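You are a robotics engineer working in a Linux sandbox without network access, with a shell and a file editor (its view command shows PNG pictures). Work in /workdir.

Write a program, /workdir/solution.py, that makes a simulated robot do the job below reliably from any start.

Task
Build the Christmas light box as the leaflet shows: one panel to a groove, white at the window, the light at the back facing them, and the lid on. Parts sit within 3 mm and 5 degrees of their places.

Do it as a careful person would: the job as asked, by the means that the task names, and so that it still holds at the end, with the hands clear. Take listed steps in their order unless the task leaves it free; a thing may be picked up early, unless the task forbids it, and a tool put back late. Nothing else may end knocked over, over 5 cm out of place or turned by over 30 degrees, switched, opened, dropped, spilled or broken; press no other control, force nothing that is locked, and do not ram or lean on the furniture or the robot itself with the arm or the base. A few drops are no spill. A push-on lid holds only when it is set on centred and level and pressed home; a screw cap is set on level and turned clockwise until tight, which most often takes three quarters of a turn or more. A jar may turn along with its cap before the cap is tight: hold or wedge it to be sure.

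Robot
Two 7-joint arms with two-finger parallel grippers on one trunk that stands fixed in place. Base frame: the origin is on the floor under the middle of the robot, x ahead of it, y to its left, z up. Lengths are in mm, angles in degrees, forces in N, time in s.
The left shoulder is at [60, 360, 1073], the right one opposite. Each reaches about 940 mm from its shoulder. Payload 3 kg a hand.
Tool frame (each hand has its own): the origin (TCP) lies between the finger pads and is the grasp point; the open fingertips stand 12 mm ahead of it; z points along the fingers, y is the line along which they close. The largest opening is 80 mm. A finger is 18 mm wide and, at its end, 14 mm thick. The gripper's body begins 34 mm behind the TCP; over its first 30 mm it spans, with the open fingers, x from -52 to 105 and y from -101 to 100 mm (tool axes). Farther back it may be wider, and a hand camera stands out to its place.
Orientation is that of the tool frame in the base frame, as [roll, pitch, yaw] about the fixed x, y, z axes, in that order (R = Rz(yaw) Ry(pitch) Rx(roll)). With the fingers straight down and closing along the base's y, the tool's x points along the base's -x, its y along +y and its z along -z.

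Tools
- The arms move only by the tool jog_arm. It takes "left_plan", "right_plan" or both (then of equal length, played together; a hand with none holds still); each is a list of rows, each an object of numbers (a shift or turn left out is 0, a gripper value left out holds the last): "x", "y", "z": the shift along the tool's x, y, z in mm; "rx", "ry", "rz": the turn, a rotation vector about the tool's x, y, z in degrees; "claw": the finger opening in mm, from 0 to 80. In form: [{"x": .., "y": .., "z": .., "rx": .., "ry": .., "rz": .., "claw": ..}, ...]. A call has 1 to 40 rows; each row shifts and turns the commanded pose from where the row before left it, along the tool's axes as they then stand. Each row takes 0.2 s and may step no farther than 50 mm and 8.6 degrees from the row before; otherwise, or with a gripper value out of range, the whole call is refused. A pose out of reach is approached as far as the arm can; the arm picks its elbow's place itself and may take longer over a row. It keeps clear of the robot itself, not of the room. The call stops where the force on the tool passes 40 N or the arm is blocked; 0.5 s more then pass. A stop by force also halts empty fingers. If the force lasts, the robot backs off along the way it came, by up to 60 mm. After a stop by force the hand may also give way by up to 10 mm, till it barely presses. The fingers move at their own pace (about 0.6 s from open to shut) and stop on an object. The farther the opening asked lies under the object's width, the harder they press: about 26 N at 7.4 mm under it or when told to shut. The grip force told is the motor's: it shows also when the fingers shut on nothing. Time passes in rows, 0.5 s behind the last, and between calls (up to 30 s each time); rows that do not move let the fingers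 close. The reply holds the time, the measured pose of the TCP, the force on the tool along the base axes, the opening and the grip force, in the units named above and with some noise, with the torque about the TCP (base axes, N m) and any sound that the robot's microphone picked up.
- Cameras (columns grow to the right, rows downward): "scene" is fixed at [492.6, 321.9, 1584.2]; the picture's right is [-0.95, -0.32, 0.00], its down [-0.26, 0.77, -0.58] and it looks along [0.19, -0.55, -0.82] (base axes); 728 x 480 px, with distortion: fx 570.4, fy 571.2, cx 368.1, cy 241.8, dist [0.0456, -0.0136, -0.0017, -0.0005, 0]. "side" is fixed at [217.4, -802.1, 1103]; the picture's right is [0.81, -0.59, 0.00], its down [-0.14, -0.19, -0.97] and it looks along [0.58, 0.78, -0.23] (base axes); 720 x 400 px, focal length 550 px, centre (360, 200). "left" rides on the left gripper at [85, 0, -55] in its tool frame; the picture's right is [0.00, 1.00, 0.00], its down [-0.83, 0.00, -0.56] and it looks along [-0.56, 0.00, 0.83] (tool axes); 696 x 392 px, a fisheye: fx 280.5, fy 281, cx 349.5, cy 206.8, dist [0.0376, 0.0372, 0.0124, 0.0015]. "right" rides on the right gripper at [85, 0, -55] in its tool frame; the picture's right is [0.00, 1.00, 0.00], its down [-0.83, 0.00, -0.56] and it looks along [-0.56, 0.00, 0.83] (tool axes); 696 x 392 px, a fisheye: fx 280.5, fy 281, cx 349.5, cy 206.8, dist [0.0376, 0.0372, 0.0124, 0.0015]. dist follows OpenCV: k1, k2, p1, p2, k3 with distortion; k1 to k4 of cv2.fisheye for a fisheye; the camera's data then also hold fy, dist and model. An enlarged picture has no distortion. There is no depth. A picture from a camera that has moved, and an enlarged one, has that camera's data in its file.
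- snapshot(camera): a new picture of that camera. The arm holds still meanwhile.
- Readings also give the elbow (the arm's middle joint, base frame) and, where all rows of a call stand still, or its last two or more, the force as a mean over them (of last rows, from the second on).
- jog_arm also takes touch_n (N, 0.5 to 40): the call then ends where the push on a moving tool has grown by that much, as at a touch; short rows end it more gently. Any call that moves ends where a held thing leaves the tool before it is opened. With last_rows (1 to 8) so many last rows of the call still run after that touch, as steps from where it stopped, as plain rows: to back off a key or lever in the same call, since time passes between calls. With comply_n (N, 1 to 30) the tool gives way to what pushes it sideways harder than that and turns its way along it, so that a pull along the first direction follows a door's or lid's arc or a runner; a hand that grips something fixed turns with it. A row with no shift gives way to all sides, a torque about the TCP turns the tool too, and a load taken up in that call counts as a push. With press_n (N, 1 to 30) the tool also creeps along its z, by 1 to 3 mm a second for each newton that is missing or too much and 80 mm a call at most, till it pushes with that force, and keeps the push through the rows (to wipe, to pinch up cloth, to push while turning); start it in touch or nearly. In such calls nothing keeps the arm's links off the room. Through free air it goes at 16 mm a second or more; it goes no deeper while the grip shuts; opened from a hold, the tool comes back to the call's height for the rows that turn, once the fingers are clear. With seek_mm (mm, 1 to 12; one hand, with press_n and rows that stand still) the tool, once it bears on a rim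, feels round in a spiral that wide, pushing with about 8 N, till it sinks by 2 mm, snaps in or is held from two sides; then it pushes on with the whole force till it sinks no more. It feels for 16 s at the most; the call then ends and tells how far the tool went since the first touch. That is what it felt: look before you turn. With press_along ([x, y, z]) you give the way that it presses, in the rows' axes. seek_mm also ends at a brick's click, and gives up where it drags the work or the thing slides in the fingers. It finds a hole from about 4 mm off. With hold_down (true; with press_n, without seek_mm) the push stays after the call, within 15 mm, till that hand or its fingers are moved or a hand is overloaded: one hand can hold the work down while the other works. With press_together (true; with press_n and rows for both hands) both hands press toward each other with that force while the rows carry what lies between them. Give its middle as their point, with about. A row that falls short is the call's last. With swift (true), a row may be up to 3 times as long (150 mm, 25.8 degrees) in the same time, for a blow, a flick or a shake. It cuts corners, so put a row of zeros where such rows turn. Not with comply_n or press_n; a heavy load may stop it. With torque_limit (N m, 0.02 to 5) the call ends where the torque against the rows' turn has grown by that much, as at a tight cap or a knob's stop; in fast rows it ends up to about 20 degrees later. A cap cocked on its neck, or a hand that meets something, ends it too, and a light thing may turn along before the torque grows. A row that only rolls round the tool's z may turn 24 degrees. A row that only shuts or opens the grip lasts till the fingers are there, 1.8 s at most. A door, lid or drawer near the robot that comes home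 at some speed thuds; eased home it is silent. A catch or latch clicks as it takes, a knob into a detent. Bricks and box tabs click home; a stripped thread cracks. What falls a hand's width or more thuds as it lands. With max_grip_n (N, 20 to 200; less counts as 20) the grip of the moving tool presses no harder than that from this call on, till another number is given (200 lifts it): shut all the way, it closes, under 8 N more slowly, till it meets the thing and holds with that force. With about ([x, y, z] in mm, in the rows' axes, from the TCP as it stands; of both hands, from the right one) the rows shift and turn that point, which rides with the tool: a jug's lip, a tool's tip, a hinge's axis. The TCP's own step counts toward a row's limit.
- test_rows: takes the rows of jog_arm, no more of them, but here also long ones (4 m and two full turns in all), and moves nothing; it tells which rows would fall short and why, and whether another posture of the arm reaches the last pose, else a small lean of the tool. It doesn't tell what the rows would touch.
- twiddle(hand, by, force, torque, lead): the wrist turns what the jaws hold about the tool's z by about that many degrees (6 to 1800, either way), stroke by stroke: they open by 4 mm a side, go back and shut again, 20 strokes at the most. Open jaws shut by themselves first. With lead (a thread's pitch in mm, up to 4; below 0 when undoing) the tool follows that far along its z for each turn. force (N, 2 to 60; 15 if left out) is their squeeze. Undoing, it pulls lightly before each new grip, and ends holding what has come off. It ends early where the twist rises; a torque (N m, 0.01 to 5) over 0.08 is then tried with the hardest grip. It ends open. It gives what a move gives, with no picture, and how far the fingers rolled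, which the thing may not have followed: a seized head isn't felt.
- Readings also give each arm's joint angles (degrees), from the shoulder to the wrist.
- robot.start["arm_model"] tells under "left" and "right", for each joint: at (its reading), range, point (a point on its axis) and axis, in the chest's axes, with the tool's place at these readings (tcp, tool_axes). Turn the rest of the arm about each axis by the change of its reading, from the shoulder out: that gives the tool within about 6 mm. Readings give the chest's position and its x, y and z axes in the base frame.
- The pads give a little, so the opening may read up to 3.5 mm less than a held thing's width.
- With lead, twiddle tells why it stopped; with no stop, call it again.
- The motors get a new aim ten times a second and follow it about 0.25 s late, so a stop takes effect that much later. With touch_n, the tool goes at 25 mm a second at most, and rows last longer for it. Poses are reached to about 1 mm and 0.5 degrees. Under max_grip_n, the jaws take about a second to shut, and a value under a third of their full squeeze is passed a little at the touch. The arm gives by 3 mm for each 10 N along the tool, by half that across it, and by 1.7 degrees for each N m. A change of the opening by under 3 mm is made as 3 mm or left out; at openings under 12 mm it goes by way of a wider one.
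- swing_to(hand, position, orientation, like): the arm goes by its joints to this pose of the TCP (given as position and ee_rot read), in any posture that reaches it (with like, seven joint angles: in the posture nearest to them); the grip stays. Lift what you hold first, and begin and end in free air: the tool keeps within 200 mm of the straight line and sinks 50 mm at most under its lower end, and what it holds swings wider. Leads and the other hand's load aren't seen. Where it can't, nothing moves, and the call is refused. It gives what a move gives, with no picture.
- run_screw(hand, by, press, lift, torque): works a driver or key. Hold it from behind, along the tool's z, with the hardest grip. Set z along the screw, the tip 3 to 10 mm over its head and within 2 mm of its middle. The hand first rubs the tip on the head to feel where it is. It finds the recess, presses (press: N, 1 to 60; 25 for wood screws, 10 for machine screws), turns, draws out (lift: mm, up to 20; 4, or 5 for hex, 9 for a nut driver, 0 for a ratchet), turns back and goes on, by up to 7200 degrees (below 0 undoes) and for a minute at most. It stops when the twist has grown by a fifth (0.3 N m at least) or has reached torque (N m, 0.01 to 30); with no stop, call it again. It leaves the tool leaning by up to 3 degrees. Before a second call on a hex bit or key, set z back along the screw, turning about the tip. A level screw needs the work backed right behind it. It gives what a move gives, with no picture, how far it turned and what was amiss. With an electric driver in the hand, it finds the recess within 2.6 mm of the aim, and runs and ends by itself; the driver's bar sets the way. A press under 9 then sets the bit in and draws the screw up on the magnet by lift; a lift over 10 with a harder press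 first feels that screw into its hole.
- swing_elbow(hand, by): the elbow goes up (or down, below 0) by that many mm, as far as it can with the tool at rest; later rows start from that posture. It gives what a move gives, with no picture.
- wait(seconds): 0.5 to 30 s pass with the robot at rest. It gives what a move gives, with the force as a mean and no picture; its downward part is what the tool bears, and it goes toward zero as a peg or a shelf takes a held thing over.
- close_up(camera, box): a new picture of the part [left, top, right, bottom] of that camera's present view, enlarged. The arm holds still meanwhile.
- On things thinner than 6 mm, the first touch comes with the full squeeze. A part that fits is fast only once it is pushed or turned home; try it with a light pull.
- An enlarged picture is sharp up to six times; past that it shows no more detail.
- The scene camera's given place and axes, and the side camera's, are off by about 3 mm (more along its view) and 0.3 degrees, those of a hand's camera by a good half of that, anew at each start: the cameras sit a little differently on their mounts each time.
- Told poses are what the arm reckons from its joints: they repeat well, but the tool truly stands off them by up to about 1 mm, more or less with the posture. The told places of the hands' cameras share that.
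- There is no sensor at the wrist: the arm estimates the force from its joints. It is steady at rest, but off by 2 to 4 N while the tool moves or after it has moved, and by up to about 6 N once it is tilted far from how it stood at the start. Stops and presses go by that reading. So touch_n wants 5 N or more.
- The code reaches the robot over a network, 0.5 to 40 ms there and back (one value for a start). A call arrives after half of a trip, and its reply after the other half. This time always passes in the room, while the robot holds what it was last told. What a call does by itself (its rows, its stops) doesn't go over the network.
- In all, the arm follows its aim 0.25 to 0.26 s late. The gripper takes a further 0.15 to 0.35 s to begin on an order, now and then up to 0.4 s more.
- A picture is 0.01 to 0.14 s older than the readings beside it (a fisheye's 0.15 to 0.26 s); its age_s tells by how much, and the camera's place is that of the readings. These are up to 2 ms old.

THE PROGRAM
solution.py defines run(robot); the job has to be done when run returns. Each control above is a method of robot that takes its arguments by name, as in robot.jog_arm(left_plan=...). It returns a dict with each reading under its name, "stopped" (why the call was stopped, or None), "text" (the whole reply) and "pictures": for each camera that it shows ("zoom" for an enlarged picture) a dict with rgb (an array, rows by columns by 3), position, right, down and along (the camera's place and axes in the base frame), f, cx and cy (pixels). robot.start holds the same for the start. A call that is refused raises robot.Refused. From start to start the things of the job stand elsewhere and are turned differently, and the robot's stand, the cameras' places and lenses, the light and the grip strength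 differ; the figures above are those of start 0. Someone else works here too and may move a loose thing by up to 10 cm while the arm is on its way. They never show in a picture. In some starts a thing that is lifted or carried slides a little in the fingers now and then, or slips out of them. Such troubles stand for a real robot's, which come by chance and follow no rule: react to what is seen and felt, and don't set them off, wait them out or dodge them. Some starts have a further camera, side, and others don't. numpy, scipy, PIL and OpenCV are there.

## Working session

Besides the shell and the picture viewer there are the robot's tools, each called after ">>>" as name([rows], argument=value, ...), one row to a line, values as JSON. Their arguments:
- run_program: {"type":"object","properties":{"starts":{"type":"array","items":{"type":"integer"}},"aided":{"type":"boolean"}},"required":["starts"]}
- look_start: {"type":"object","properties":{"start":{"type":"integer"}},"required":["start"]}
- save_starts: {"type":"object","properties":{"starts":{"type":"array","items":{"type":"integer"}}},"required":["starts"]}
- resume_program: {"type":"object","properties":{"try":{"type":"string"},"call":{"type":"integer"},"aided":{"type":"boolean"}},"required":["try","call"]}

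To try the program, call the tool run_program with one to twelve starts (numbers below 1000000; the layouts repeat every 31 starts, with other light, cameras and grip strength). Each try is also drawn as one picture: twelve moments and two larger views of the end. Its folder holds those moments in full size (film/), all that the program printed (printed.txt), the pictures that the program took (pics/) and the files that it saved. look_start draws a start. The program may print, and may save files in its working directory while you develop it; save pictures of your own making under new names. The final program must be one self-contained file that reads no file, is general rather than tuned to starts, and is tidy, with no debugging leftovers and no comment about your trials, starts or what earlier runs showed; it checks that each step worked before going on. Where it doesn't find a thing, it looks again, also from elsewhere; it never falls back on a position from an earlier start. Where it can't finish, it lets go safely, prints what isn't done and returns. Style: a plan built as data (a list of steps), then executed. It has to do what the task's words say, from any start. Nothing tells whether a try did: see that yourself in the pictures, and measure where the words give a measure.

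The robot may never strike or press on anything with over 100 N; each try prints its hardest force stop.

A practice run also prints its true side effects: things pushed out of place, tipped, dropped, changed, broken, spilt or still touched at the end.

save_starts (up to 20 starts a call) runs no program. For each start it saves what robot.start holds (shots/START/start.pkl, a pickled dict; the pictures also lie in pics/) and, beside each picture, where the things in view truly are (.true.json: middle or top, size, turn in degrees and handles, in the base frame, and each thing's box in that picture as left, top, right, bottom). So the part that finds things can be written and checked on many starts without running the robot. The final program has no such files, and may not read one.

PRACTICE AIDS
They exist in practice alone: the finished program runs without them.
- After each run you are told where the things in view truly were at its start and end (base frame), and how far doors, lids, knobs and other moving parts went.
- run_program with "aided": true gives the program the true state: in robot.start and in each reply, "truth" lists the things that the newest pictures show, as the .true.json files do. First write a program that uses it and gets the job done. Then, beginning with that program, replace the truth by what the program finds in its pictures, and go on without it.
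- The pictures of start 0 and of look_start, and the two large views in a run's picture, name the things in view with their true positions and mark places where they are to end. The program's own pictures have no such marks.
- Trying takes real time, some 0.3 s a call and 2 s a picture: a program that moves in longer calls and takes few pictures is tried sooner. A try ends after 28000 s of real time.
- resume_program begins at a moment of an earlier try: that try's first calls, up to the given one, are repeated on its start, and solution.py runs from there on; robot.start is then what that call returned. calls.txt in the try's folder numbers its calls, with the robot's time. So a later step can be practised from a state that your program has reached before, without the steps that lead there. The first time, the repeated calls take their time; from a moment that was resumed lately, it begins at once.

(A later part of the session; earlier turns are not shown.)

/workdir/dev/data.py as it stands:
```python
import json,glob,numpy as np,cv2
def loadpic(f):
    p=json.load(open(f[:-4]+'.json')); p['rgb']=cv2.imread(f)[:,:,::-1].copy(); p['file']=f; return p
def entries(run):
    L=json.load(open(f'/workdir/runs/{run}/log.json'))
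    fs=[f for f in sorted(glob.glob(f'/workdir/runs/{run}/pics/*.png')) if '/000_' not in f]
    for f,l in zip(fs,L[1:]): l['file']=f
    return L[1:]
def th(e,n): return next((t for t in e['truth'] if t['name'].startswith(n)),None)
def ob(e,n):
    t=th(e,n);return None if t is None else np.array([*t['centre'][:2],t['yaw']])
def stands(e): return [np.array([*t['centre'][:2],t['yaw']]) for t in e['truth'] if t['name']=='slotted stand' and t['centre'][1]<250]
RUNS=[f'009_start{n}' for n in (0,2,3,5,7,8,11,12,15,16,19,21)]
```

```bash
cd /workdir; cat dev/s3.py
```

```text
# ---------------------------------------------------------------------------- the job

PARKED = (430.0, 540.0, 1100.0)         # the left hand, out of the way
WITHDRAWN = (500.0, -370.0, 1080.0)     # the right hand, when all is done
OUTLOOKS = [((640, -380, 1080), -18), ((640, -170, 1080), -18), ((620, 30, 1080), -18),      # place and tilt
            ((720, 20, 1060), 0), ((750, -170, 1060), 0), ((750, -380, 1060), 0)]
OTHER_OUTLOOKS = [(0, 0, 0), (-30, 45, 20), (20, -45, 0), (-60, 0, 40)]                     # shifts of them

# A panel's way into its groove, as inset, height and roll: the near corner goes in, slides up to
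# the wall, the far corner follows, and the panel comes level.
ENTRY = [(2.5, -3.8, ROLL), (-0.8, -3.8, ROLL), (-1.0, -12, ROLL), (-1.0, -14, 0), (-1.0, -19, 0)]


class Thing:
    """Something on the table, as it was last seen."""

    def __init__(self, name, shape):
        self.name, self.shape = name, shape
        self.pose, self.z = None, shape.top
        self.home = None                # where it stood before the robot slid it

    @property
    def footprint(self):
        return self.pose, self.shape.size

    def found_at(self, pose):
        """Takes a pose whose yaw is known but for a half turn."""
        yaw = -90 if self.pose is None else self.pose[2]
        self.pose, self.z = np.append(pose[:2], yaw + wrap(pose[2] - yaw, 180)), self.shape.top

    def sight(self, view, half=10):
        """Brings the pose up to date from a close view."""
        sighting = track([view], self.shape, self.pose, half)
        if sighting.share < 0.62:
            raise Setback(f"the {self.name} is not where it was")
        self.pose, self.z = sighting.pose, sighting.z


class Job:
    def __init__(self, robot):
        self.arm, self.left = Arm(robot, "right"), Arm(robot, "left")
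        self.case, self.lid = Thing("case", CASE), Thing("lid", LID)
        self.stands = [Thing("right stand", STAND), Thing("left stand", STAND)]
        self.table = self.front = None  # the table's colour and its front edge
        self.slots = {}                 # the stand and the grip for each panel that is not in the case yet
        self.held = self.hold = None    # the panel or lid in the hand, and how it is held
        self.closed = False
        self.surveys = 0

    # -- finding things

    def park_left_hand(self):
        if self.left.position[1] < PARKED[1] - 90:
            self.left.rise(PARKED[2])
            self.left.move((np.array(PARKED), down(180)))

    def survey(self):
        """Looks over the whole table, each time from somewhat different places."""
        shift = np.array(OTHER_OUTLOOKS[self.surveys % len(OTHER_OUTLOOKS)], float)
        self.surveys += 1
        views = []
        for place, tilt in OUTLOOKS:
            self.arm.travel(place + shift, down(180, tilt), 1040, claw=None if self.held else 80)
            views.append(self.arm.look())
        self.table = table_colour(views, *WORK_AREA)
        self.front = table_front(views, self.table)
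        wanted = [(STAND, self.stands)] if self.closed else [(STAND, self.stands), (RIM, [self.case]), (LID, [self.lid])]
        for shape, things in wanted:
            poses = sorted(find(views, shape, self.table, len(things)), key=lambda pose: pose[1])
            if len(poses) < len(things):
                raise Setback(f"the {' or '.join(thing.name for thing in things)} is not to be seen")
            for thing, pose in zip(things, poses):
                thing.found_at(pose)
        return views

    def find_parts(self):
        views = self.survey()
        places = list(product(self.stands, SLOTS))
        merits = np.array([slot_contents(views, stand.pose, slot, self.table) for stand, slot in places]).T
        if merits.max(1).min() < 0.04:
            raise Setback("a panel is not to be seen")
        brightness = np.array([edge_brightness(views, stand.pose, slot) for stand, slot in places])
        merits[-1] *= np.median(brightness) / brightness        # of the two pale ones, the light has dark edges
        for panel, place in zip(PANELS, linear_sum_assignment(merits, maximize=True)[1]):
            self.slots[panel] = places[place][0], panel_grip(panel, places[place][1])

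    def inspect_case(self):
        """Measures the case from above and sees on which side its window is."""
        self.arm.travel(*within_reach(on(self.case.pose, 0, 0, 960), down(180)), CARRY_Z)
        view = self.arm.look()
        rim = face_front(view, track([view], RIM, self.case.pose, 14, 6))
        if rim is None:
            raise Setback("the case's grooves are not to be seen")
        self.case.pose = rim.pose
        self.case.sight(view)

    # -- taking hold and sliding

    def take_hold(self, thing, grip):
        """Looks at the thing from just above the grip, comes down on it gently and shuts the fingers."""
        self.arm.travel(*hand_on(thing.pose, grip, 60), CLEAR_Z, claw=grip.width + 32)
        thing.sight(self.arm.look())
        self.arm.move(hand_on(thing.pose, grip, 30))
        if self.arm.feel(hand_on(thing.pose, grip), step=10):
            raise Setback(f"the hand met something on its way down to the {thing.name}")
        self.arm.grip(0)
        if not self.grips(grip.width):
            raise Setback(f"the fingers closed to {self.arm.opening} mm, not on the {grip.width} mm expected")

    def grips(self, width):
        return max(0.6, width - 3.5) < self.arm.opening < width + 2

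    def slide(self, thing, plan):
        if plan is None:
            raise Setback(f"there is no room to slide the {thing.name}")
        path, grip = plan
        self.take_hold(thing, grip)
        if thing.home is None:
            thing.home = thing.pose
        self.arm.move(*(hand_on(pose, grip) for pose in np.linspace(thing.pose, path[-1], 5)), step=7, swing=2)
        thing.pose = path[-1]
        self.arm.grip(grip.width + 22)
        self.arm.move(hand_on(thing.pose, grip, 60))
        thing.sight(self.arm.look(), 16)

    def knob_grip(self):
        """The grip on the lid's knob that faces most nearly ahead and keeps the hand's body off the case."""
        def merit(yaw):
            body = np.append(on((*self.lid.pose[:2], yaw), 26.5, 0, 0)[:2], yaw), (157, 202)
            return min(10, clearance(body, self.case.footprint)) - abs(yaw - 180) / 30
        return Grip(0, 0, KNOB_GRIP_Z, max(range(105, 286, 15), key=merit) - self.lid.pose[2], 0, 21)

    def bring_case_in_reach(self):
        """Slides the case to where the arm can serve its grooves, and the lid out of its way first."""
        self.inspect_case()
        panels = [panel for panel in PANELS if panel in self.slots]
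        if case_in_reach(self.case.pose, panels, 8):
            return
        walls = [grip for grip in CASE_GRIPS if panels == PANELS or (grip.y > 0 and PANELS[-1] in panels)]
        plan = plan_slide(self.case, walls, self.stands, range(-60, 61, 5),
                          lambda pose: case_in_reach(pose, panels, 14), self.front)

        def lid_clear(pose, room=12):
            return all(clearance((place, CASE.size), (pose, LID.size)) >= room for place in plan[0][2:])

        if plan and not lid_clear(self.lid.pose, 3):
            self.slide(self.lid, plan_slide(self.lid, [self.knob_grip()], [self.case, *self.stands], [0], lid_clear, self.front))
        self.slide(self.case, plan)
        if not case_in_reach(self.case.pose, panels, 6):
            raise Setback("the case is still out of reach")

    def bring_stand_in_reach(self, stand):
        """Draws the stand nearer by one of its panels, more or less lengthwise."""
        grips = [grip for owner, grip in self.slots.values() if owner is stand]
        if panels_in_reach(stand.pose, grips, 7):
            return

        def suits(pose):
            return abs((pose - stand.pose) @ on((0, 0, pose[2]), 1, 0, 0)) <= 20 and panels_in_reach(pose, grips, 16)

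        others = [thing for thing in (self.case, self.lid, *self.stands) if thing is not stand]
        self.slide(stand, plan_slide(stand, [grip._replace(z=836, tilt=0) for grip in grips], others, [0], suits, self.front))
        if not panels_in_reach(stand.pose, grips, 5):
            raise Setback(f"the {stand.name} is still out of reach")

    def push_stand_back(self, stand):
        """Pushes a stand that was drawn nearer back to its place, with both fingertips on its front."""
        if stand.home is None or stand.home[0] - stand.pose[0] < 20:
            return
        grip = Grip(0, -STAND.size[1] / 2 - 9, 758, -90, 0, 0)
        self.arm.travel(*hand_on(stand.pose, grip._replace(y=-60), 160), CLEAR_Z, claw=80)
        stand.sight(self.arm.look())
        before = grip._replace(y=grip.y - 12)
        self.arm.move(hand_on(stand.pose, before, 130), hand_on(stand.pose, before, 30))
        if self.arm.feel(hand_on(stand.pose, before), step=10):
            raise Setback(f"the hand met something in front of the {stand.name}")
        self.arm.move(hand_on(stand.pose, grip), hand_on(stand.home, grip), hand_on(stand.home, before), step=7, swing=2)
        stand.pose = stand.home
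        self.arm.move(hand_on(stand.pose, before, 130), hand_on(stand.pose, grip._replace(y=-60), 160))
        stand.sight(self.arm.look(), 25)

    # -- the panels

    def put_panel_in(self, panel):
        if not self.held:
            if not case_in_reach(self.case.pose, [panel], 2):
                self.bring_case_in_reach()
            self.take_panel(panel)
        self.line_up(panel)
        if self.arm.feel(*(self.over_groove(panel, *mark) for mark in ENTRY)):
            raise Setback("the panel caught on the case")
        before = self.hold
        self.sight_panel(self.arm.look(STRIP_BOX), panel, foot_seen=False)
        if np.linalg.norm(turn_between(before.axes, self.hold.axes)) > 5:
            raise Setback("the panel turned in the fingers")
        self.hold = before
        if self.arm.feel((np.append(self.arm.position[:2], RELEASE_Z), self.arm.axes), step=10, force=12):
            raise Setback("the panel stuck in its groove")
        self.arm.grip(panel.thickness + 14)
        self.held = None
        del self.slots[panel]

    def take_panel(self, panel):
        stand, grip = self.slots[panel]
        if not panels_in_reach(stand.pose, [grip], 2):
            self.bring_stand_in_reach(stand)
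        self.take_hold(stand, grip)
        self.held, self.hold = panel, PANEL_HOLD
        self.arm.rise(CARRY_Z, step=25)

    def over_groove(self, panel, inset, height, roll):
        return over_groove(self.case.pose, self.case.z, panel.groove, self.hold, inset, height, roll)

    def line_up(self, panel):
        """Hovers over the groove until two looks in a row agree on the way in."""
        self.arm.travel(*self.over_groove(panel, 2.5, 15, ROLL), CARRY_Z, step=30)
        last = None
        for _ in range(5):
            view = self.arm.look(STRIP_BOX)
            self.sight_panel(view, panel)
            self.case.sight(view)
            position, axes = self.over_groove(panel, 2.5, 8, ROLL)
            corner = position + axes @ (50, 0, 90)
            if last and np.linalg.norm(corner - last[0]) < 1.5 and np.linalg.norm(turn_between(last[1], axes)) < 1.2:
                return
            last = corner, axes
            self.arm.move((position, axes), step=10, swing=3)
        raise Setback("the looks at the panel over its groove do not agree")

    def sight_panel(self, view, panel, foot_seen=True):
        """Measures how the panel lies between the pads now."""
        axes = self.arm.axes @ turn([0, turn_between(np.eye(3), self.hold.axes)[1], 0])
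        centre = self.arm.position + self.arm.axes @ (self.hold.centre * (1, 0, 1))
        centre, axes, share = fit_held_panel(view, panel, centre, axes, foot_seen)
        if share < 0.45:
            raise Setback("the panel is not to be seen in the hand")
        self.hold = Hold((centre - self.arm.position) @ self.arm.axes, self.arm.axes.T @ axes)

    def check_panel(self, panel):
        self.arm.travel(*over_groove(self.case.pose, RIM_Z, panel.groove, PANEL_HOLD, 0, 14, 0), CLEAR_Z, claw=40)
        view = self.arm.look()
        self.case.sight(view)
        if groove_filling(view, self.case, panel, self.table) < 0.5:
            raise Setback("the panel is not to be seen in its groove")

    # -- the lid

    def put_lid_on(self):
        if not case_in_reach(self.case.pose, [], 2):
            self.bring_case_in_reach()
        grip = self.knob_grip()
        yaw = 200 + wrap(self.case.pose[2] + grip.yaw - 200, 180)
        self.arm.travel(on(self.case.pose, 0, 0, 925), down(yaw), CLEAR_Z, claw=53)
        self.case.sight(self.arm.look())
        self.arm.move((on(self.case.pose, 0, 0, 872), down(yaw)))
        self.case.sight(self.arm.look(), 4)     # from where the lid will be seen, so that the camera's errors cancel

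        self.take_hold(self.lid, grip)
        self.held = self.lid
        self.hold = Hold(np.array([0, 0, KNOB_GRIP_Z - LID.top]), self.arm.axes.T @ down(self.lid.pose[2]))
        self.arm.rise(890, step=20)
        self.sight_lid()
        flat = down(yaw - grip.yaw)

        def over_case(height):
            return hand_holding(self.hold, on(self.case.pose, 0, 0, self.case.z + LID_ON_Z - RIM_Z + height), flat)

        self.arm.travel(*over_case(22), 890, step=30)
        self.sight_lid()
        self.arm.move(over_case(16), step=4, swing=2)
        self.arm.feel(over_case(-5), step=1.5)
        if self.arm.position[2] > over_case(2.5)[0][2]:
            raise Setback("the lid came down on the rim")
        self.arm.jog([{"x": 0}] * 5, press_n=15)
        self.arm.grip(53)
        self.held, self.closed = None, True

    def sight_lid(self):
        """Measures how the lid hangs in the hand now."""
        centre, axes = self.arm.position + self.arm.axes @ self.hold.centre, self.arm.axes @ self.hold.axes
        lid = fit_held_lid(self.arm.look(), np.append(centre[:2], yaw_of(axes)), centre[2], self.table)
        if lid.share < 0.6:
            raise Setback("the lid is not to be seen in the hand")
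        axes = turn([0, 0, lid.pose[2]]) @ turn([lid.slant[1], -lid.slant[0], 0]) @ down(0)
        self.hold = Hold((on(lid.pose, 0, 0, lid.z) - self.arm.position) @ self.arm.axes, self.arm.axes.T @ axes)

    def check_lid(self):
        self.arm.travel(on(self.case.pose, 0, 0, 925), down(yaw_of(self.arm.axes)), CLEAR_Z)
        lid = track([self.arm.look()], LID._replace(top=LID_ON_Z), self.case.pose)
        if lid.share < 0.62 or abs(lid.z - self.case.z - LID_ON_Z + RIM_Z) > 4:
            raise Setback("the lid is not to be seen sitting on the case")

    # -- after a setback, and at the end

    def set_down(self):
        """Returns what the hand holds to where it came from."""
        thing, grip = (self.lid, self.knob_grip()) if self.held is self.lid else self.slots[self.held]
        self.arm.travel(*hand_on(thing.pose, grip, 110), CARRY_Z, step=30)
        self.arm.feel(hand_on(thing.pose, grip), step=5)
        self.arm.grip(grip.width + 32)
        self.held = None

    def get_clear(self):
        """Lifts the hand away from whatever it is at; it keeps hold only of a panel or the lid."""
        self.arm.jog([{"x": 0}])
        if self.held and not self.grips(21 if self.held is self.lid else self.held.thickness):
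            self.held = None
        if not self.held:
            self.arm.grip(min(80, self.arm.opening + 20))
        self.arm.rise(CARRY_Z, step=10)

    def regroup(self):
        self.get_clear()
        if self.held is self.lid:
            self.set_down()
        if self.slots or self.case.pose is not None:
            self.survey()

    def let_go(self):
        self.get_clear()
        if self.held:
            self.set_down()

    def withdraw(self):
        self.arm.travel(np.array(WITHDRAWN), down(180), CARRY_Z, claw=80)


# ---------------------------------------------------------------------------- the plan

ATTEMPTS = 4
Step = namedtuple("Step", "name action arguments", defaults=[()])


def carry_out(job, step):
    """Tries the step, with a fresh look after each setback; tells whether it worked."""
    for attempt in range(ATTEMPTS):
        try:
            if attempt:
                job.regroup()
            step.action(*step.arguments)
            return True
        except Setback as setback:
            print(f"Setback while trying to {step.name}: {setback}.")
    return False


def run(robot):
    job = Job(robot)
    building = [
        Step("move the left hand aside", job.park_left_hand),
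        Step("find the parts", job.find_parts),
        Step("bring the case within reach", job.bring_case_in_reach),
        *(Step(f"bring the {stand.name} within reach", job.bring_stand_in_reach, [stand]) for stand in job.stands),
        *(step for panel in PANELS for step in (
            Step(f"put the {panel.name} panel in", job.put_panel_in, [panel]),
            Step(f"see the {panel.name} panel in its groove", job.check_panel, [panel]))),
        Step("put the lid on", job.put_lid_on),
        Step("see the lid on the case", job.check_lid),
    ]
    tidying = [
        Step("let go", job.let_go),
        *(Step(f"push the {stand.name} back", job.push_stand_back, [stand]) for stand in job.stands),
        Step("withdraw the hand", job.withdraw),
    ]
    while building and carry_out(job, building[0]):
        building.pop(0)
    undone = building + [step for step in tidying if not carry_out(job, step)]
    print("Not done: " + "; ".join(step.name for step in undone) + "." if undone else "The light box is built.")
```

```bash
cd /workdir; cat dev/wrap.py dev/mk.sh dev/d2.py dev/t9.py dev/t8.py
```

```text
# ======== development logging only
import json as _json, time as _time
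_out = None; _LOG = []; _T = {}; _S = dict(n=0, pic=0, t=0)
def _note(*a):
    with np.printoptions(precision=1, suppress=True, linewidth=250):
        _out.write("%3d %5.0f " % (_S['n'], _S['t']) + " ".join(("%.2f" % x if isinstance(x, float) else str(x)) for x in a) + "\n"); _out.flush()
class _Robot:
    def __init__(s, r): s._r = r; s.start = r.start; s.Refused = r.Refused; s._see(r.start)
    def _see(s, r):
        for t in r.get('truth') or []:
            n = t['name']
            if n == 'slotted stand':
                if t['centre'][1] > 250: continue
                n = 'left stand' if t['centre'][1] > -170 else 'right stand'
            _T[n] = t
        _S['t'] = r.get('time', _S['t'])
    def __getattr__(s, name):
        def call(**k):
            _S['n'] += 1; r = getattr(s._r, name)(**k); s._see(r)
            if r.get('pictures'): _S['pic'] = _S['n']
            if r.get('stopped'): _note('STOP', r['stopped'][:110], r.get('right_position'), r.get('right_contact_force'), r.get('right_width'))
            extra = [l[:150] for l in r['text'].split('\n') if name == 'jog_arm' and not l.startswith(('left', 'right', 'time', 'chest', 'stopped'))]
            if extra: _note('TEXT', extra)
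            return r
        return call
def _true(name):
    name = {'case': 'light box case', 'lid': 'red light'}.get(name, name)
    return next((t for k, t in _T.items() if k.startswith(name)), None)
def _log(tag, job_arm, **k):
    _LOG.append(dict(tag=tag, call=_S['pic'], truth=list(_T.values()), pos=job_arm.position, axes=job_arm.axes, w=job_arm.opening, **k))
    _json.dump(_LOG, open('log.json', 'w'), default=lambda a: a.tolist())
def _err(pose, t, per=360):
    return '' if t is None else np.array([pose[0] - t['centre'][0], pose[1] - t['centre'][1], wrap(pose[2] - t['yaw'], per)])
_run, _track, _fhp, _fhl, _gf, _co, _ps, _look = run, track, fit_held_panel, fit_held_lid, groove_filling, carry_out, plan_slide, Arm.look
def _look2(self, box=None):
    _S['arm'] = self; v = _look(self, box); _log('look', self); return v
Arm.look = _look2
def track(views, shape, pose, *a):
    s = _track(views, shape, pose, *a)
    name = 'lid' if shape.colour == RED else 'case' if shape.size == CASE.size else 'left stand' if pose[1] > -170 else 'right stand'
    _note('  track', name, s.pose, 'moved', s.pose - pose, 'err', _err(s.pose, _true(name), 180), 'dz %.1f' % (s.z - shape.top), s.share)
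    _log('track', _S['arm'], name=name, pose=pose, got=s.pose, z=s.z, share=s.share); _S['last'] = s; return s
def fit_held_panel(view, panel, centre, axes, foot_seen=True):
    c, q, share = _fhp(view, panel, centre, axes, foot_seen); t = _true(panel.name); A = _S['arm']
    _note('  held', panel.name[:5], 'foot' if foot_seen else 'in', 'rel', (c - A.position) @ A.axes - PANEL_HOLD.centre, turn_between(PANEL_HOLD.axes, A.axes.T @ q), share,
          '' if t is None else 'err %s tilt %.1f/%s' % (np.round((c - t['centre']) @ q, 1), np.degrees(np.arccos(-q[2, 2])), t['tilt']))
    _log('held', A, name=panel.name, centre=centre, paxes=axes, foot=foot_seen, got=c, gaxes=q, share=share); return c, q, share
def fit_held_lid(view, pose, z, table):
    s = _fhl(view, pose, z, table); A = _S['arm']
    _note('  heldlid', 'moved', s.pose - pose, 'dz %.1f' % (s.z - z), s.slant, s.share, 'err', _err(s.pose, _true('lid'), 180))
    _log('heldlid', A, pose=pose, z=z, table=table); return s
def groove_filling(view, case, panel, table):
    f = _gf(view, case, panel, table); t = _true(panel.name); c = _true('case')
    _note('  filling', f, '' if t is None else 'true %s tilt %s' % (np.round((np.array(t['centre']) - [*c['centre'][:2], 791]) @ turn([0, 0, c['yaw']]) - [0, panel.groove, 0], 1), t['tilt'])); return f
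def plan_slide(thing, *a):
    p = _ps(thing, *a); _note('  plan', thing.name, None if p is None else (p[0][-1] - p[0][0], tuple(p[1])), 'front', a[-1]); return p
def carry_out(job, step):
    _note(step.name); return _co(job, step)
_init = Setback.__init__
Setback.__init__ = lambda self, *a: (_note('SETBACK', *a), _init(self, *a))[1]
def run(robot):
    global _out
    _out = open('notes.txt', 'w'); _run(_Robot(robot)); _note('END')
cd /workdir; cat dev/s1.py dev/s2.py dev/s3.py > dev/full.py; cat dev/full.py ${1:-dev/wrap.py} > solution.py; python -c "import solution"; rm -rf __pycache__
import sys,json,glob,time;sys.path.insert(0,'/workdir/dev')
from full import *
from data import loadpic
from mont import mont
np.set_printoptions(precision=1,suppress=True,linewidth=220)
def log(run,tag=None):
    L=json.load(open(f'/workdir/runs/{run}/log.json'))
    fs=[f for f in sorted(glob.glob(f'/workdir/runs/{run}/pics/*.png'),key=lambda f:int(f.split('/')[-1].split('_')[0])) if '/000_' not in f]
    calls=[e['call'] for e in L if e['tag']=='look']
    if len(fs)!=len(calls): print('picture count',run,len(fs),len(calls))
    F=dict(zip(calls,fs))
    for e in L:
        e['file']=F.get(e['call']);e['run']=run
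        for k in('pos','axes','centre','paxes','got','gaxes','pose','table'):
            if k in e: e[k]=np.array(e[k])
    return [e for e in L if tag in(None,e['tag'])]
def view(e): return View(loadpic(e['file']),e['pos'],e['axes'],e['w'])
def th(e,n): return next((t for t in e['truth'] if t['name'].startswith(n)),None)
def boxpts(c,q,t,sp=3):
    size=np.array([124,t,92.]);C=np.array([(x,y,z) for x in(-.5,.5) for y in(-.5,.5) for z in(-.5,.5)])*size
    L=np.array([(a,b) for i,a in enumerate(C) for b in C[:i] if (a!=b).sum()==1 and ((a[2]<0 and b[2]<0) or (a[0]>0 and b[0]>0))])
    return c+along_lines(L,sp)[0]@q.T
def draw(v,file,items,s=2,crop=None,gain=1.3):
    im=cv2.resize(cv2.imread(file),None,fx=s,fy=s,interpolation=cv2.INTER_CUBIC);im=np.clip(im*gain,0,255).astype(np.uint8)
    for pts,col in items:
        for (x,y) in (v.project(pts)+.5)*s-.5:
            if abs(x)<5000 and abs(y)<5000: cv2.circle(im,(int(x*16),int(y*16)),12,col,-1,cv2.LINE_AA,4)
    return im if crop is None else im[crop[1]*s:crop[3]*s,crop[0]*s:crop[2]*s]
from d2 import *
import data
def test(tag,v,pn,e,case):
    Q=v.axes@turn([0,10,0]);top=v.position-Q[:,2]*9
    val,sh=fit_held_panel(v,pn,top,Q,np.zeros(6))
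    q=Q@turn(val[3:]);c=top+Q@val[:3]+46*q[:,2]
    co=np.array([*case['centre'][:2],case['yaw']]);s=track([v],CASE,co+[2,-2,1]);t=th(e,pn.name)
    rel=Q.T@((c-[*s.pose[:2],s.z])-(np.array(t['centre'])-[*co[:2],838]))
    print(tag,pn.name[:5].ljust(5),val,'%.2f'%sh,'rel',rel,'tilt %.1f'%np.degrees(np.arccos(-q[2,2])),t['tilt'])
for r in data.RUNS:
    for e in data.entries(r):
        if e['tag'].split()[0]=='hover':
            x=e['r'];v=View(loadpic(e['file']),np.array(x['right_position']),Rotation.from_euler('xyz',x['right_ee_rot'],degrees=True).as_matrix(),x['right_width'])
            test(r[9:],v,next(p for p in PANELS if p.name[:3]==e['tag'][6:9]),e,th(e,'light box case'))
for r in('010_start31','010_start37'):
    for e in log(r,'held')[::2]:
        if e['foot']: test(r[9:]+' %d'%e['call'],view(e),next(p for p in PANELS if p.name==e['name']),e,th(e,'light box case'))
from d2 import *
ims=[]
for run,calls in(('010_start31',[35]),('010_start37',[53,72,88,102,104,157,209,225])):
    for e in log(run,'held'):
        if e['call'] in calls:
            v=view(e);t=10 if e['name']=='light' else 2
            ims.append(draw(v,e['file'],[(boxpts(e['got'],e['gaxes'],t,8),(0,255,0))],2,(298,40,398,696)))
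mont(ims,'w/a.png',9)
```

```bash
cd /workdir/dev; cat data.py mont.py; sh mk.sh; cd /workdir/dev; python t9.py
```

```text
import json,glob,numpy as np,cv2
def loadpic(f):
    p=json.load(open(f[:-4]+'.json')); p['rgb']=cv2.imread(f)[:,:,::-1].copy(); p['file']=f; return p
def entries(run):
    L=json.load(open(f'/workdir/runs/{run}/log.json'))
    fs=[f for f in sorted(glob.glob(f'/workdir/runs/{run}/pics/*.png')) if '/000_' not in f]
    for f,l in zip(fs,L[1:]): l['file']=f
    return L[1:]
def th(e,n): return next((t for t in e['truth'] if t['name'].startswith(n)),None)
def ob(e,n):
    t=th(e,n);return None if t is None else np.array([*t['centre'][:2],t['yaw']])
def stands(e): return [np.array([*t['centre'][:2],t['yaw']]) for t in e['truth'] if t['name']=='slotted stand' and t['centre'][1]<250]
RUNS=[f'009_start{n}' for n in (0,2,3,5,7,8,11,12,15,16,19,21)]
import sys,cv2,numpy as np
def mont(fs,out,cols=2):
    ims=[cv2.imread(f) if isinstance(f,str) else f for f in fs]
    H=max(i.shape[0] for i in ims);W=max(i.shape[1] for i in ims)
    rows=(len(ims)+cols-1)//cols
    M=np.zeros((H*rows,W*cols,3),np.uint8)
    for k,i in enumerate(ims):
        r,c=divmod(k,cols);M[r*H:r*H+i.shape[0],c*W:c*W+i.shape[1]]=i
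        if isinstance(fs[k],str): cv2.putText(M,fs[k].split('/')[-1][:-4],(c*W+3,r*H+14),0,.45,(0,255,255),1)
    cv2.imwrite(out,M)
if __name__=='__main__': mont(sys.argv[3:],sys.argv[1],int(sys.argv[2]))
0 white [ 2.6 -1.3 -2.8  0.1  0.4 -0.2] 0.95 rel [-0.  -0.4 -1.2] tilt 3.7 4
0 gold  [ 3.5 -1.  -6.6  0.   4.9 -0.1] 0.79 rel [ 4.8 -0.2 -5.5] tilt 0.9 4
0 green [ 1.2 -1.1 -1.   0.1 -0.4 -0.1] 0.98 rel [-3.2  0.5  0.9] tilt 4.6 4
2 gold  [ 3.8  2.  -1.7 -0.   2.9 -0.3] 0.81 rel [ 6.4 -0.1 -3.7] tilt 1.1 4
2 green [-0.1  2.1  1.4  0.2 -0.4 -0.2] 0.82 rel [-0.5  0.6 -1.3] tilt 4.2 4
2 teal  [-0.   2.5  1.1  0.1 -0.1 -0.2] 0.86 rel [ 0.1 -0.5  0.1] tilt 4.0 4
3 green [ 1.6 -0.9 -1.1 -0.   0.3 -0.2] 0.93 rel [-0.6  0.1  0.3] tilt 3.6 4
3 teal  [ 1.5 -0.8 -1.2 -0.   0.6 -0.1] 0.95 rel [-0.7  0.4 -0.3] tilt 3.6 4
3 light [ 1.4 -1.1 -1.4  0.   0.1 -0. ] 0.99 rel [  -7.8  -45.2 -108.3] tilt 3.9 0
7 green [ 0.8 -0.7 -1.  -0.2  0.1  0.1] 0.93 rel [-0.4  0.3  0.2] tilt 3.9 4
7 teal  [-0.  -1.  -1.9 -0.2  0.   0.2] 0.98 rel [ 0.1 -0.4 -0.3] tilt 3.9 4
7 light [ 0.2 -0.8 -0.7 -0.3 -0.   0.2] 0.97 rel [  -8.5  -44.6 -108.9] tilt 4.0 0
8 green [ 0.4  1.5 -2.9 -0.1 -0.   0.1] 0.84 rel [-0.8  0.6  0.4] tilt 3.9 4
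8 teal  [-0.9  1.8 -3.3 -0.1 -0.2  0.2] 0.83 rel [-0.4  1.2  1. ] tilt 3.9 4
8 red c [ 1.5  1.7 -2.7 -0.1 -0.   0.1] 0.86 rel [-1.9 -0.  -0.1] tilt 3.9 4
11 light [ 6.2 -1.5 -4.4  0.3  1.8  0.3] 0.70 rel [  -1.5  -42.1 -112.2] tilt 2.3 0
12 green [ 1.6 -0.7 -1.8  0.   0.3 -0. ] 0.94 rel [-1.1  0.  -0.2] tilt 3.9 4
12 teal  [ 2.  -1.  -2.8  0.   0.5 -0. ] 0.97 rel [-0.1  0.1 -0.4] tilt 3.6 4
12 light [ 2.4 -0.9 -1.4  0.1  0.1  0.1] 0.98 rel [  -6.8  -43.4 -109.5] tilt 3.9 0
15 green [ 1.4  0.8 -0.  -0.3  0.5 -0. ] 0.95 rel [-1.8  0.  -0.7] tilt 3.5 4
15 red c [ 1.5  0.5 -0.3 -0.4  0.2 -0.1] 1.00 rel [-1.1 -0.5 -0.7] tilt 3.6 4
15 white [ 0.7  0.4  0.1 -0.3  0.2 -0.1] 1.00 rel [ 0.3  0.2 -0.6] tilt 3.8 4
16 teal  [ 0.1 -1.1  1.4 -0.2 -0.4  0. ] 0.98 rel [ 0.1 -0.1  0.3] tilt 4.5 4
16 red c [ 0.6 -0.8  1.2 -0.2 -0.   0.1] 0.98 rel [0.1 0.1 0.9] tilt 3.8 4
16 white [ 0.  -1.1  0.8 -0.2 -0.2  0.1] 0.97 rel [-0.1 -0.7 -0.7] tilt 4.0 4
21 light [-0.9 -0.1 -1.5 -0.1  0.2 -0.1] 0.97 rel [  -7.5  -43.3 -108.6] tilt 4.1 0
21 red c [-1.9 -0.3  1.  -0.1  0.5 -0. ] 1.00 rel [-0.7  0.9  3.1] tilt 3.2 4
21 purpl [-1.2  0.1 16.9  0.1 -2.4 -0.2] 0.59 rel [-3.7  0.1 17.3] tilt 6.3 4
31 33 white [ 1.2 -1.5 -0.8 -0.2  0.  -0. ] 0.86 rel [ 0.2  0.3 -0.2] tilt 4.7 5
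31 52 white [ 1.5 -1.3 -0.9 -0.1  0.5  0. ] 0.85 rel [-0.3  0.5 -0.5] tilt 5.7 6
31 71 white [ 1.4 -1.6 -0.8 -0.1  0.7  0. ] 0.86 rel [ 0.2 -0.1  0.7] tilt 6.8 7
31 75 white [ 1.6 -1.4 -1.1 -0.2  0.9  0. ] 0.85 rel [-0.5  0.6  0. ] tilt 6.9 7
31 94 white [-2.2 -2.3  7.7 -0.5  2.2  0.2] 0.93 rel [-2.7 -0.2  8.6] tilt 4.8 7
37 51 white [ 0.6 -2.  -1.8 -0.2 -0.2  0.1] 0.95 rel [ 0.2 -0.5 -0.4] tilt 4.7 5
37 70 white [ 3.1 -1.7 -8.2  0.1  1.8  0.2] 0.59 rel [ 7.3 -0.4 -5.7] tilt 2.3 8
37 88 green [ 0.6 -2.  -1.5 -0.3 -0.8  0.1] 0.91 rel [ 0.2 -0.3 -0.1] tilt 4.0 3
37 102 red c [-0.5 -1.5 -1.3 -0.2 -0.2  0.2] 1.00 rel [ 0.4 -0.6 -0.6] tilt 4.4 4
37 106 red c [-0.6 -2.1 -0.9 -0.3 -0.2  0.2] 1.00 rel [-0.2 -0.6  0.5] tilt 2.5 2
37 110 red c [-0.4 -2.2 -1.2 -0.3 -0.3  0.1] 0.99 rel [ 1.3  0.4 -0. ] tilt 1.9 2
37 135 red c [-0.5 -2.   0.3 -0.4 -1.6  0. ] 0.93 rel [ 0.5 -0.5  1.6] tilt 5.6 4
37 139 red c [-0.1 -2.1  0.6 -0.4 -1.8  0.1] 0.89 rel [1.  0.4 2.1] tilt 5.7 4
37 157 gold  [-0.7 -1.9 -0.7 -0.3 -0.7  0.2] 1.00 rel [-0.6 -0.7  0.6] tilt 4.7 4
37 171 teal  [-1.  -1.5 -1.6 -0.3 -0.6  0.2] 0.99 rel [0.1 0.5 0.3] tilt 5.0 5
37 175 teal  [-0.6 -2.  -1.1 -0.3 -1.1  0.1] 0.98 rel [-0.1  0.6  0.5] tilt 4.5 4
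37 189 purpl [-0.7 -1.8 -0.8 -0.3 -0.4  0.2] 0.98 rel [ 0.7 -0.6  0.5] tilt 5.4 5
37 193 purpl [-0.4 -1.9 -1.2 -0.2 -0.6  0.2] 0.95 rel [0.1 0.  0.3] tilt 4.4 4
37 207 blue  [-0.8 -1.8 -1.6 -0.3 -0.4  0.2] 0.96 rel [-0.1  0.2 -0.6] tilt 4.9 5
37 225 light [-0.3 -1.8 -1.8 -0.2  0.   0.2] 0.87 rel [  -5.7  -44.3 -107.6] tilt 4.4 0
```

```bash
cd /workdir; cat runs/010_start37/notes.txt | cut -c1-200 | head -150
```

```text
  0     0 move the left hand aside
  2     4 find the parts
 14    18 bring the case within reach
 16    26   track case [ 799.7 -152.4 -134.1] moved [ 0.5  0.  -0. ] err [-1.3 -1.4 -0.1] dz 1.3 0.98
 16    26   track case [ 799.7 -152.4   45.9] moved [-0.  0.  0.] err [-1.3 -1.4 -0.1] dz 1.2 0.97
 16    26   plan case (array([-50., -10., -20.]), (-61.5, -3, 832, 90, 0, 10)) front 534.00
 16    26   plan lid (array([-35.,   0.,   0.]), (0, 0, 767.0, np.float64(286.8482524864945), 0, 21)) front 534.00
 18    30   track lid [ 618.  -167.9 -106.9] moved [ 0.9 -0.2 -0.1] err [-1.  -0.9  0.1] dz 0.9 1.00
 25    39   track lid [ 582.  -168.9 -106.9] moved [-0.1 -1.2 -0. ] err [-0.  -0.9  0.1] dz 0.5 1.00
 27    42   track case [ 799.  -151.2   46. ] moved [-0.7  1.2  0.1] err [-2.  -0.2 -0. ] dz 1.4 0.91
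 34    52   track case [ 748.2 -164.2   25.5] moved [-1.5 -1.8 -0.4] err [-1.8 -0.2 -0.5] dz 1.8 0.89
 34    52 bring the right stand within reach
 34    52 bring the left stand within reach
 34    52   plan left stand (array([-30., -10.,   0.]), (0, -99.0, 836, 0, 0, 2.0)) front 534.00
 36    57   track left stand [ 712.2   54.2 -104.2] moved [ 2.2  0.  -0.1] err [ 1.2 -1.8 -0.2] dz 0.5 0.89
 43    67   track left stand [ 682.9   44.6 -104.1] moved [3.  0.4 0. ] err [ 0.9 -1.4 -0.1] dz 0.1 0.86
 43    67 put the white snowman panel in
 45    69   track left stand [ 682.8   44.4 -104.1] moved [-0.1 -0.2 -0. ] err [ 0.8 -1.6 -0.1] dz 1.6 0.77
 51    80   held white foot rel [-0.8 -1.8 -1.2] [-0.2 -0.5  0.1] 0.9651237 err [ 0.1 -1.7 -1.3] tilt 5.0/5
 51    80   track case [ 750.3 -162.5   25.5] moved [2.1 1.6 0. ] err [ 0.3  1.5 -0.5] dz 1.3 0.92
 53    81   held white foot rel [-1.3 -1.5 -1.4] [-0.3 -0.5  0.1] 0.95843524 err [-0.5 -1.7 -1.2] tilt 4.3/4
 53    81   track case [ 750.1 -162.3   25.5] moved [-0.2  0.2  0. ] err [ 0.1  1.7 -0.5] dz 2.1 0.89
 54    84 STOP stopped in row 10 (right hand): the force on the tool changed by as much as was asked; the commanded pose now  [777.5, -201.3, 914.8] [-2.6, 0.9, 0.5] 1.90
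 54    84 SETBACK the panel caught on the case
 70   116   held white foot rel [-4.2 -1.8 -1.2] [-0.3 -3.8  0.1] 0.9574514 err [-0.8 -1.8 -0.9] tilt 7.8/8
 70   116   track case [ 752.  -163.6   27.2] moved [ 1.7  3.3 -0. ] err [-0.   1.4  0.2] dz 1.6 0.93
 72   117   held white foot rel [-4.3 -1.7 -0.9] [-0.3 -4.1  0.2] 0.94665575 err [-0.4 -1.4 -1.1] tilt 4.8/4
 72   117   track case [ 752.5 -163.9   27.3] moved [ 0.5 -0.3  0. ] err [0.5 1.1 0.3] dz 1.6 0.89
 74   121   held white in rel [-2.9 -1.3  3.5] [-1.3 -1.4  0.2] 0.93235296 err [ 0.5 -2.1  3.5] tilt 3.0/0
 76   125 see the white snowman panel in its groove
 78   126   track case [ 754.8 -164.3   27.5] moved [ 2.3 -0.5  0.3] err [-0.2  1.7 -0.5] dz 0.9 0.96
 78   126   filling 0.86 true [-1.1  0.5  0. ] tilt 0
 78   126 put the green fir panel in
 80   131   track right stand [ 726.6 -365.   -96.9] moved [1.5 1.  0.1] err [-0.4 -0.   0.1] dz 0.0 0.71
 86   142   held green foot rel [-0.8 -1.9 -0.2] [-0.4 -1.5  0.1] 0.8822708 err [-0.2 -2.  -0.4] tilt 5.8/4
 86   142   track case [ 754.7 -164.4   27.6] moved [-0.1 -0.   0.1] err [-0.3  1.6 -0.4] dz 1.2 0.90
 88   143   held green foot rel [-1.  -1.8 -0.5] [-0.3 -1.5  0.1] 0.88454217 err [-0.3 -1.6 -0.7] tilt 4.7/3
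 88   143   track case [ 754.7 -164.7   27.6] moved [ 0.1 -0.3 -0. ] err [-0.3  1.3 -0.4] dz 1.3 0.90
 90   147   held green in rel [ 0.8 -1.3 -3.1] [-0.8  0.   0.2] 0.83666205 err [ 1.8 -1.6 -3. ] tilt 1.9/1
 92   151 see the green fir panel in its groove
 94   152   track case [ 757.5 -165.    27.6] moved [ 2.7 -0.3 -0. ] err [-0.5  1.  -0.4] dz 2.0 0.95
 94   152   filling 0.83 true [-0.4  0.6  0. ] tilt 0
 94   152 put the red cottage panel in
 96   157   track right stand [ 728.5 -366.3  -97. ] moved [ 1.9 -1.2 -0. ] err [ 1.5 -1.3  0. ] dz 2.0 0.81
102   168   held red c foot rel [-1.9 -1.4 -0.6] [-0.2 -0.4  0.1] 0.98762375 err [-0.6 -1.9 -1.2] tilt 4.6/4
102   168   track case [ 757.6 -164.8   27.6] moved [0.1 0.2 0.1] err [-0.4  1.2 -0.4] dz 1.0 0.90
104   169   held red c foot rel [-0.9 -1.8  1.3] [-0.4 -2.4  0.1] 0.8562681 err [ 0.2 -1.2  1.2] tilt 6.6/4
104   169   track case [ 757.7 -164.8   27.6] moved [ 0. -0.  0.] err [-0.3  1.2 -0.4] dz 0.5 0.89
106   171   held red c foot rel [-2.  -1.9 -0. ] [-0.3 -0.4  0.1] 0.990099 err [-1.  -2.1 -0. ] tilt 2.7/2
106   171   track case [ 757.7 -164.6   27.6] moved [ 0.   0.2 -0. ] err [-0.3  1.4 -0.4] dz 1.0 0.88
108   172   held red c foot rel [-0.8 -1.9  1.4] [-0.4 -2.7  0.1] 0.84433657 err [-0.2 -1.9  0.7] tilt 7.0/4
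108   172   track case [ 757.6 -164.1   27.7] moved [-0.1  0.5  0.1] err [-0.4  1.9 -0.3] dz 1.0 0.88
110   174   held red c foot rel [-1.8 -2.  -0.4] [-0.3 -0.5  0.1] 0.9925743 err [-0.1 -2.  -0.7] tilt 2.1/2
110   174   track case [ 756.7 -164.    27.6] moved [-0.9  0.1 -0.1] err [-1.3  2.  -0.4] dz 1.1 0.87
111   175 SETBACK the looks at the panel over its groove do not agree
114   178 SETBACK the hand did not get to its place
117   181 SETBACK the hand did not get to its place
133   212   held red c foot rel [-3.4 -1.9 -0.1] [-0.2 -0.1  0.2] 0.9725686 err [-0.7 -2.1 -0.4] tilt 4.2/4
133   212   track case [ 757.4 -164.3   27.6] moved [ 1.4  3.  -0. ] err [-0.6  1.7 -0.4] dz 1.1 0.91
135   214   held red c foot rel [-2.6 -1.6  1.3] [-0.5 -1.9  0. ] 0.9052369 err [-0.4 -1.8  0.8] tilt 5.9/4
135   214   track case [ 757.5 -164.7   27.6] moved [ 0.1 -0.4  0. ] err [-0.5  1.3 -0.4] dz 1.4 0.88
137   215   held red c foot rel [-2.9 -2.   0.1] [-0.3 -0.7  0.1] 0.98254365 err [-0.  -1.8 -0.9] tilt 3.3/3
137   215   track case [ 758.  -164.6   27.6] moved [ 0.4  0.1 -0.1] err [-0.   1.4 -0.4] dz 1.6 0.90
139   216   held red c foot rel [-2.  -1.8  1.6] [-0.4 -2.5  0.1] 0.86533666 err [ 0.7 -1.5  1.3] tilt 6.4/4
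139   216   track case [ 757.6 -164.2   27.7] moved [-0.4  0.5  0.1] err [-0.4  1.8 -0.3] dz 1.4 0.88
141   218   held red c foot rel [-2.7 -1.7  1.2] [-0.4 -1.7  0.1] 0.915212 err [-0.  -1.6  0. ] tilt 3.7/2
141   218   track case [ 757.7 -164.3   27.6] moved [ 0.1 -0.2 -0.1] err [-0.3  1.7 -0.4] dz 1.6 0.90
143   222   held red c in rel [-2.2 -1.7 -0.9] [-0.4 -0.1  0.1] 0.97159094 err [ 1.4 -1.8 -1.9] tilt 1.4/2
145   225 see the red cottage panel in its groove
147   227   track case [ 760.4 -163.5   27.3] moved [ 2.7  0.8 -0.3] err [0.4 1.5 0.3] dz 1.5 0.96
147   227   filling 0.99 true [0.7 0.6 0. ] tilt 0
147   227 put the gold deer panel in
149   232   track left stand [ 682.4   44.4 -104.1] moved [1.8 0.1 0. ] err [ 0.4 -1.6 -0.1] dz 1.6 0.76
155   243   held gold  foot rel [-1.8 -2.1 -0.4] [-0.3 -0.7  0.1] 0.95555556 err [-1.1 -1.6 -1.1] tilt 5.2/5
155   243   track case [ 760.2 -163.    27.3] moved [-0.2  0.5  0.1] err [0.2 2.  0.3] dz 1.3 0.90
157   244   held gold  foot rel [-2.3 -1.7  0.1] [-0.3 -1.   0.1] 0.97283953 err [-0.8 -2.  -0.4] tilt 5.0/4
157   244   track case [ 760.2 -163.5   27.4] moved [-0.  -0.5  0. ] err [0.2 1.5 0.4] dz 1.3 0.89
159   248   held gold  in rel [ 0.6 -1.9 -2.2] [-0.2  0.2  0.2] 0.99444443 err [ 2.3 -2.  -2.4] tilt 1.3/1
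161   252 see the gold deer panel in its groove
163   253   track case [ 763.6 -161.7   27.7] moved [3.4 1.8 0.3] err [-0.4  2.3 -0.3] dz 1.8 0.95
163   253   filling 0.97 true [0.2 1.1 0. ] tilt 0
163   253 put the teal forest panel in
165   259   track left stand [ 682.8   44.  -104. ] moved [ 0.4 -0.3  0. ] err [ 0.8 -2.  -0. ] dz 1.3 0.79
171   270   held teal  foot rel [-2.8 -1.3 -0.8] [-0.3 -0.6  0.2] 0.9884103 err [-0.2 -1.3 -0.8] tilt 5.0/5
171   270   track case [ 764.  -162.    27.6] moved [ 0.5 -0.3 -0.1] err [ 0.   2.  -0.4] dz 1.4 0.91
173   271   held teal  foot rel [-2.4 -1.9 -0.9] [-0.3 -1.4  0.1] 0.98035675 err [-0.6 -1.6 -1.1] tilt 5.4/4
173   271   track case [ 764.4 -162.5   27.7] moved [ 0.4 -0.5  0.1] err [ 0.4  1.5 -0.3] dz 1.4 0.90
175   273   held teal  foot rel [-2.6 -1.8 -0.3] [-0.3 -1.3  0.1] 0.97642004 err [-0.7 -1.4  0.2] tilt 4.7/4
175   273   track case [ 763.5 -162.2   27.7] moved [-0.9  0.3  0. ] err [-0.5  1.8 -0.3] dz 0.7 0.89
177   276   held teal  in rel [-2.6 -1.7 -1.1] [-0.3 -0.6  0.1] 0.9799913 err [ 0.  -1.9 -1.2] tilt 0.8/1
179   280 see the teal forest panel in its groove
181   282   track case [ 765.8 -160.4   27.7] moved [ 2.3  1.8 -0. ] err [-0.2  1.6 -0.3] dz 1.1 0.94
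181   282   filling 0.87 true [ 0.1 -0.6  0. ] tilt 0
181   282 put the purple mountain panel in
183   287   track right stand [ 728.  -365.4  -96.9] moved [2.7 0.3 0.1] err [ 1.  -0.4  0.1] dz 0.5 0.85
189   298   held purpl foot rel [-2.  -1.6 -0.5] [-0.3 -0.6  0.2] 0.9629383 err [-0.9 -1.3 -0.6] tilt 5.6/5
189   298   track case [ 765.2 -161.7   27.7] moved [-0.6 -1.3  0. ] err [-0.8  0.3 -0.3] dz 1.2 0.90
191   300   held purpl foot rel [-1.9 -2.  -0.3] [-0.2 -0.9  0.2] 0.98555696 err [-0.7 -1.7 -1.4] tilt 4.6/4
191   300   track case [ 766.1 -160.6   27.8] moved [0.9 1.1 0. ] err [ 0.1  1.4 -0.2] dz 1.6 0.90
193   301   held purpl foot rel [-2.  -1.8 -0.4] [-0.3 -0.9  0.2] 0.9499724 err [-0.3 -1.1 -0.9] tilt 4.7/4
193   301   track case [ 766.1 -160.6   27.8] moved [ 0. -0. -0.] err [ 0.1  1.4 -0.2] dz 1.6 0.89
195   305   held purpl in rel [ 0.8 -2.  -2.8] [-0.1  0.3  0.2] 0.99136966 err [ 2.7 -2.4 -2.6] tilt 1.6/1
197   308 see the purple mountain panel in its groove
199   310   track case [ 768.5 -158.8   27.6] moved [ 2.3  1.8 -0.1] err [-0.5  2.2 -0.4] dz 0.8 0.96
199   310   filling 0.95 true [0.4 0.8 0. ] tilt 0
199   310 put the blue sky panel in
201   315   track left stand [ 682.8   44.2 -104.1] moved [-0.   0.2 -0.1] err [ 0.8 -1.8 -0.1] dz 1.7 0.97
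207   326   held blue  foot rel [-2.4 -1.6 -0.8] [-0.3 -0.4  0.2] 0.9563444 err [-0.8 -2.1 -1.2] tilt 4.9/5
207   326   track case [ 768.4 -158.8   27.7] moved [-0.   0.1  0. ] err [-0.6  2.2 -0.3] dz 0.9 0.90
209   328   held blue  foot rel [-2.4 -1.7 -0.7] [-0.3 -0.9  0.1] 0.9486194 err [-0.4 -1.7 -0.5] tilt 5.1/4
209   328   track case [ 768.6 -158.9   27.7] moved [ 0.2 -0.2  0. ] err [-0.4  2.1 -0.3] dz 1.0 0.90
211   332   held blue  in rel [ 0.2 -1.8 -2.8] [-0.2  0.5  0.2] 0.91927934 err [ 2.4 -2.2 -2.8] tilt 1.6/1
213   335 see the blue sky panel in its groove
215   337   track case [ 771.2 -157.1   27.7] moved [ 2.6  1.9 -0. ] err [-0.8  1.9 -0.3] dz 1.2 0.94
215   337   filling 0.94 true [-0.2  0.5  0. ] tilt 0
215   337 put the light panel in
217   342   track right stand [ 728.5 -365.4  -96.9] moved [0.5 0.1 0. ] err [ 1.5 -0.4  0.1] dz 1.1 0.97
223   352   held light foot rel [-0.5 -1.9 -1.1] [-0.2  0.2  0.1] 0.8930694 err [  -6.4  -46.  -116.7] tilt 4.2/0
223   352   track case [ 771.7 -157.3   28.2] moved [ 0.5 -0.2  0.5] err [-0.3  1.7  0.2] dz 0.9 0.87
225   354   held light foot rel [-0.9 -1.6 -1.6] [-0.2 -0.   0.2] 0.90312034 err [  -6.5  -45.6 -109.2] tilt 4.4/0
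225   354   track case [ 771.1 -157.6   27.7] moved [-0.6 -0.4 -0.5] err [-0.9  1.4 -0.3] dz 1.6 0.85
227   357   held light in rel [-1.2 -1.5 -0.8] [-0.1 -0.4  0.2] 0.8926491 err [ -2.1 -44.5 -76.4] tilt 0.5/0
229   361 see the light panel in its groove
231   363   track case [ 771.9 -156.4   27.5] moved [ 0.8  1.2 -0.2] err [-1.1  1.6 -0.5] dz 1.2 0.96
231   363   filling 0.85 true [  0.  -43.4  -2. ] tilt 0
231   363 put the lid on
233   371   track case [ 770.5 -158.1   27.6] moved [-1.5 -1.7  0.1] err [-2.5 -0.1 -0.4] dz 1.5 0.94
235   373   track case [ 770.3 -158.1   27.6] moved [-0.1  0.  -0. ] err [-2.7 -0.1 -0.4] dz 0.5 0.86
237   376   track lid [ 581.7 -168.9 -106.9] moved [ 1.2 -0.1 -0.1] err [-0.3 -0.9  0.1] dz 0.3 1.00
242   383   heldlid moved [ 1.1 -1.6  0.1] dz 1.1 [-0.1 -0.1] 1.00 err [-0.  -1.   0.2]
244   385   heldlid moved [-0.4  0.1 -0. ] dz -0.3 [ 0.  -0.4] 0.99 err [-1.8 -0.6 -0.2]
246   390 STOP stopped in row 14 (right hand): the force on the tool changed by as much as was asked; the commanded pose now  [771.1, -156.2, 854.1] [-3.2, 2.2, 0.2] 21.00
248   393 see the lid on the case
249   395 SETBACK the hand did not get to its place
266   416   track lid [ 771.3 -158.8   27.4] moved [ 1.  -0.7 -0.2] err [-0.7 -0.8 -0.6] dz 0.7 0.99
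266   416 let go
269   419 push the right stand back
269   419 push the left stand back
271   422   track left stand [ 680.7   44.6 -104.2] moved [-0.   0.2 -0.1] err [-1.3 -1.4 -0.2] dz 1.8 1.00
276   431   track left stand [ 706.2   43.3 -104.4] moved [ -6.  -11.   -0.2] err [-1.8 -1.7 -0.4] dz 1.8 0.99
276   431 withdraw the hand
277   435 END
```

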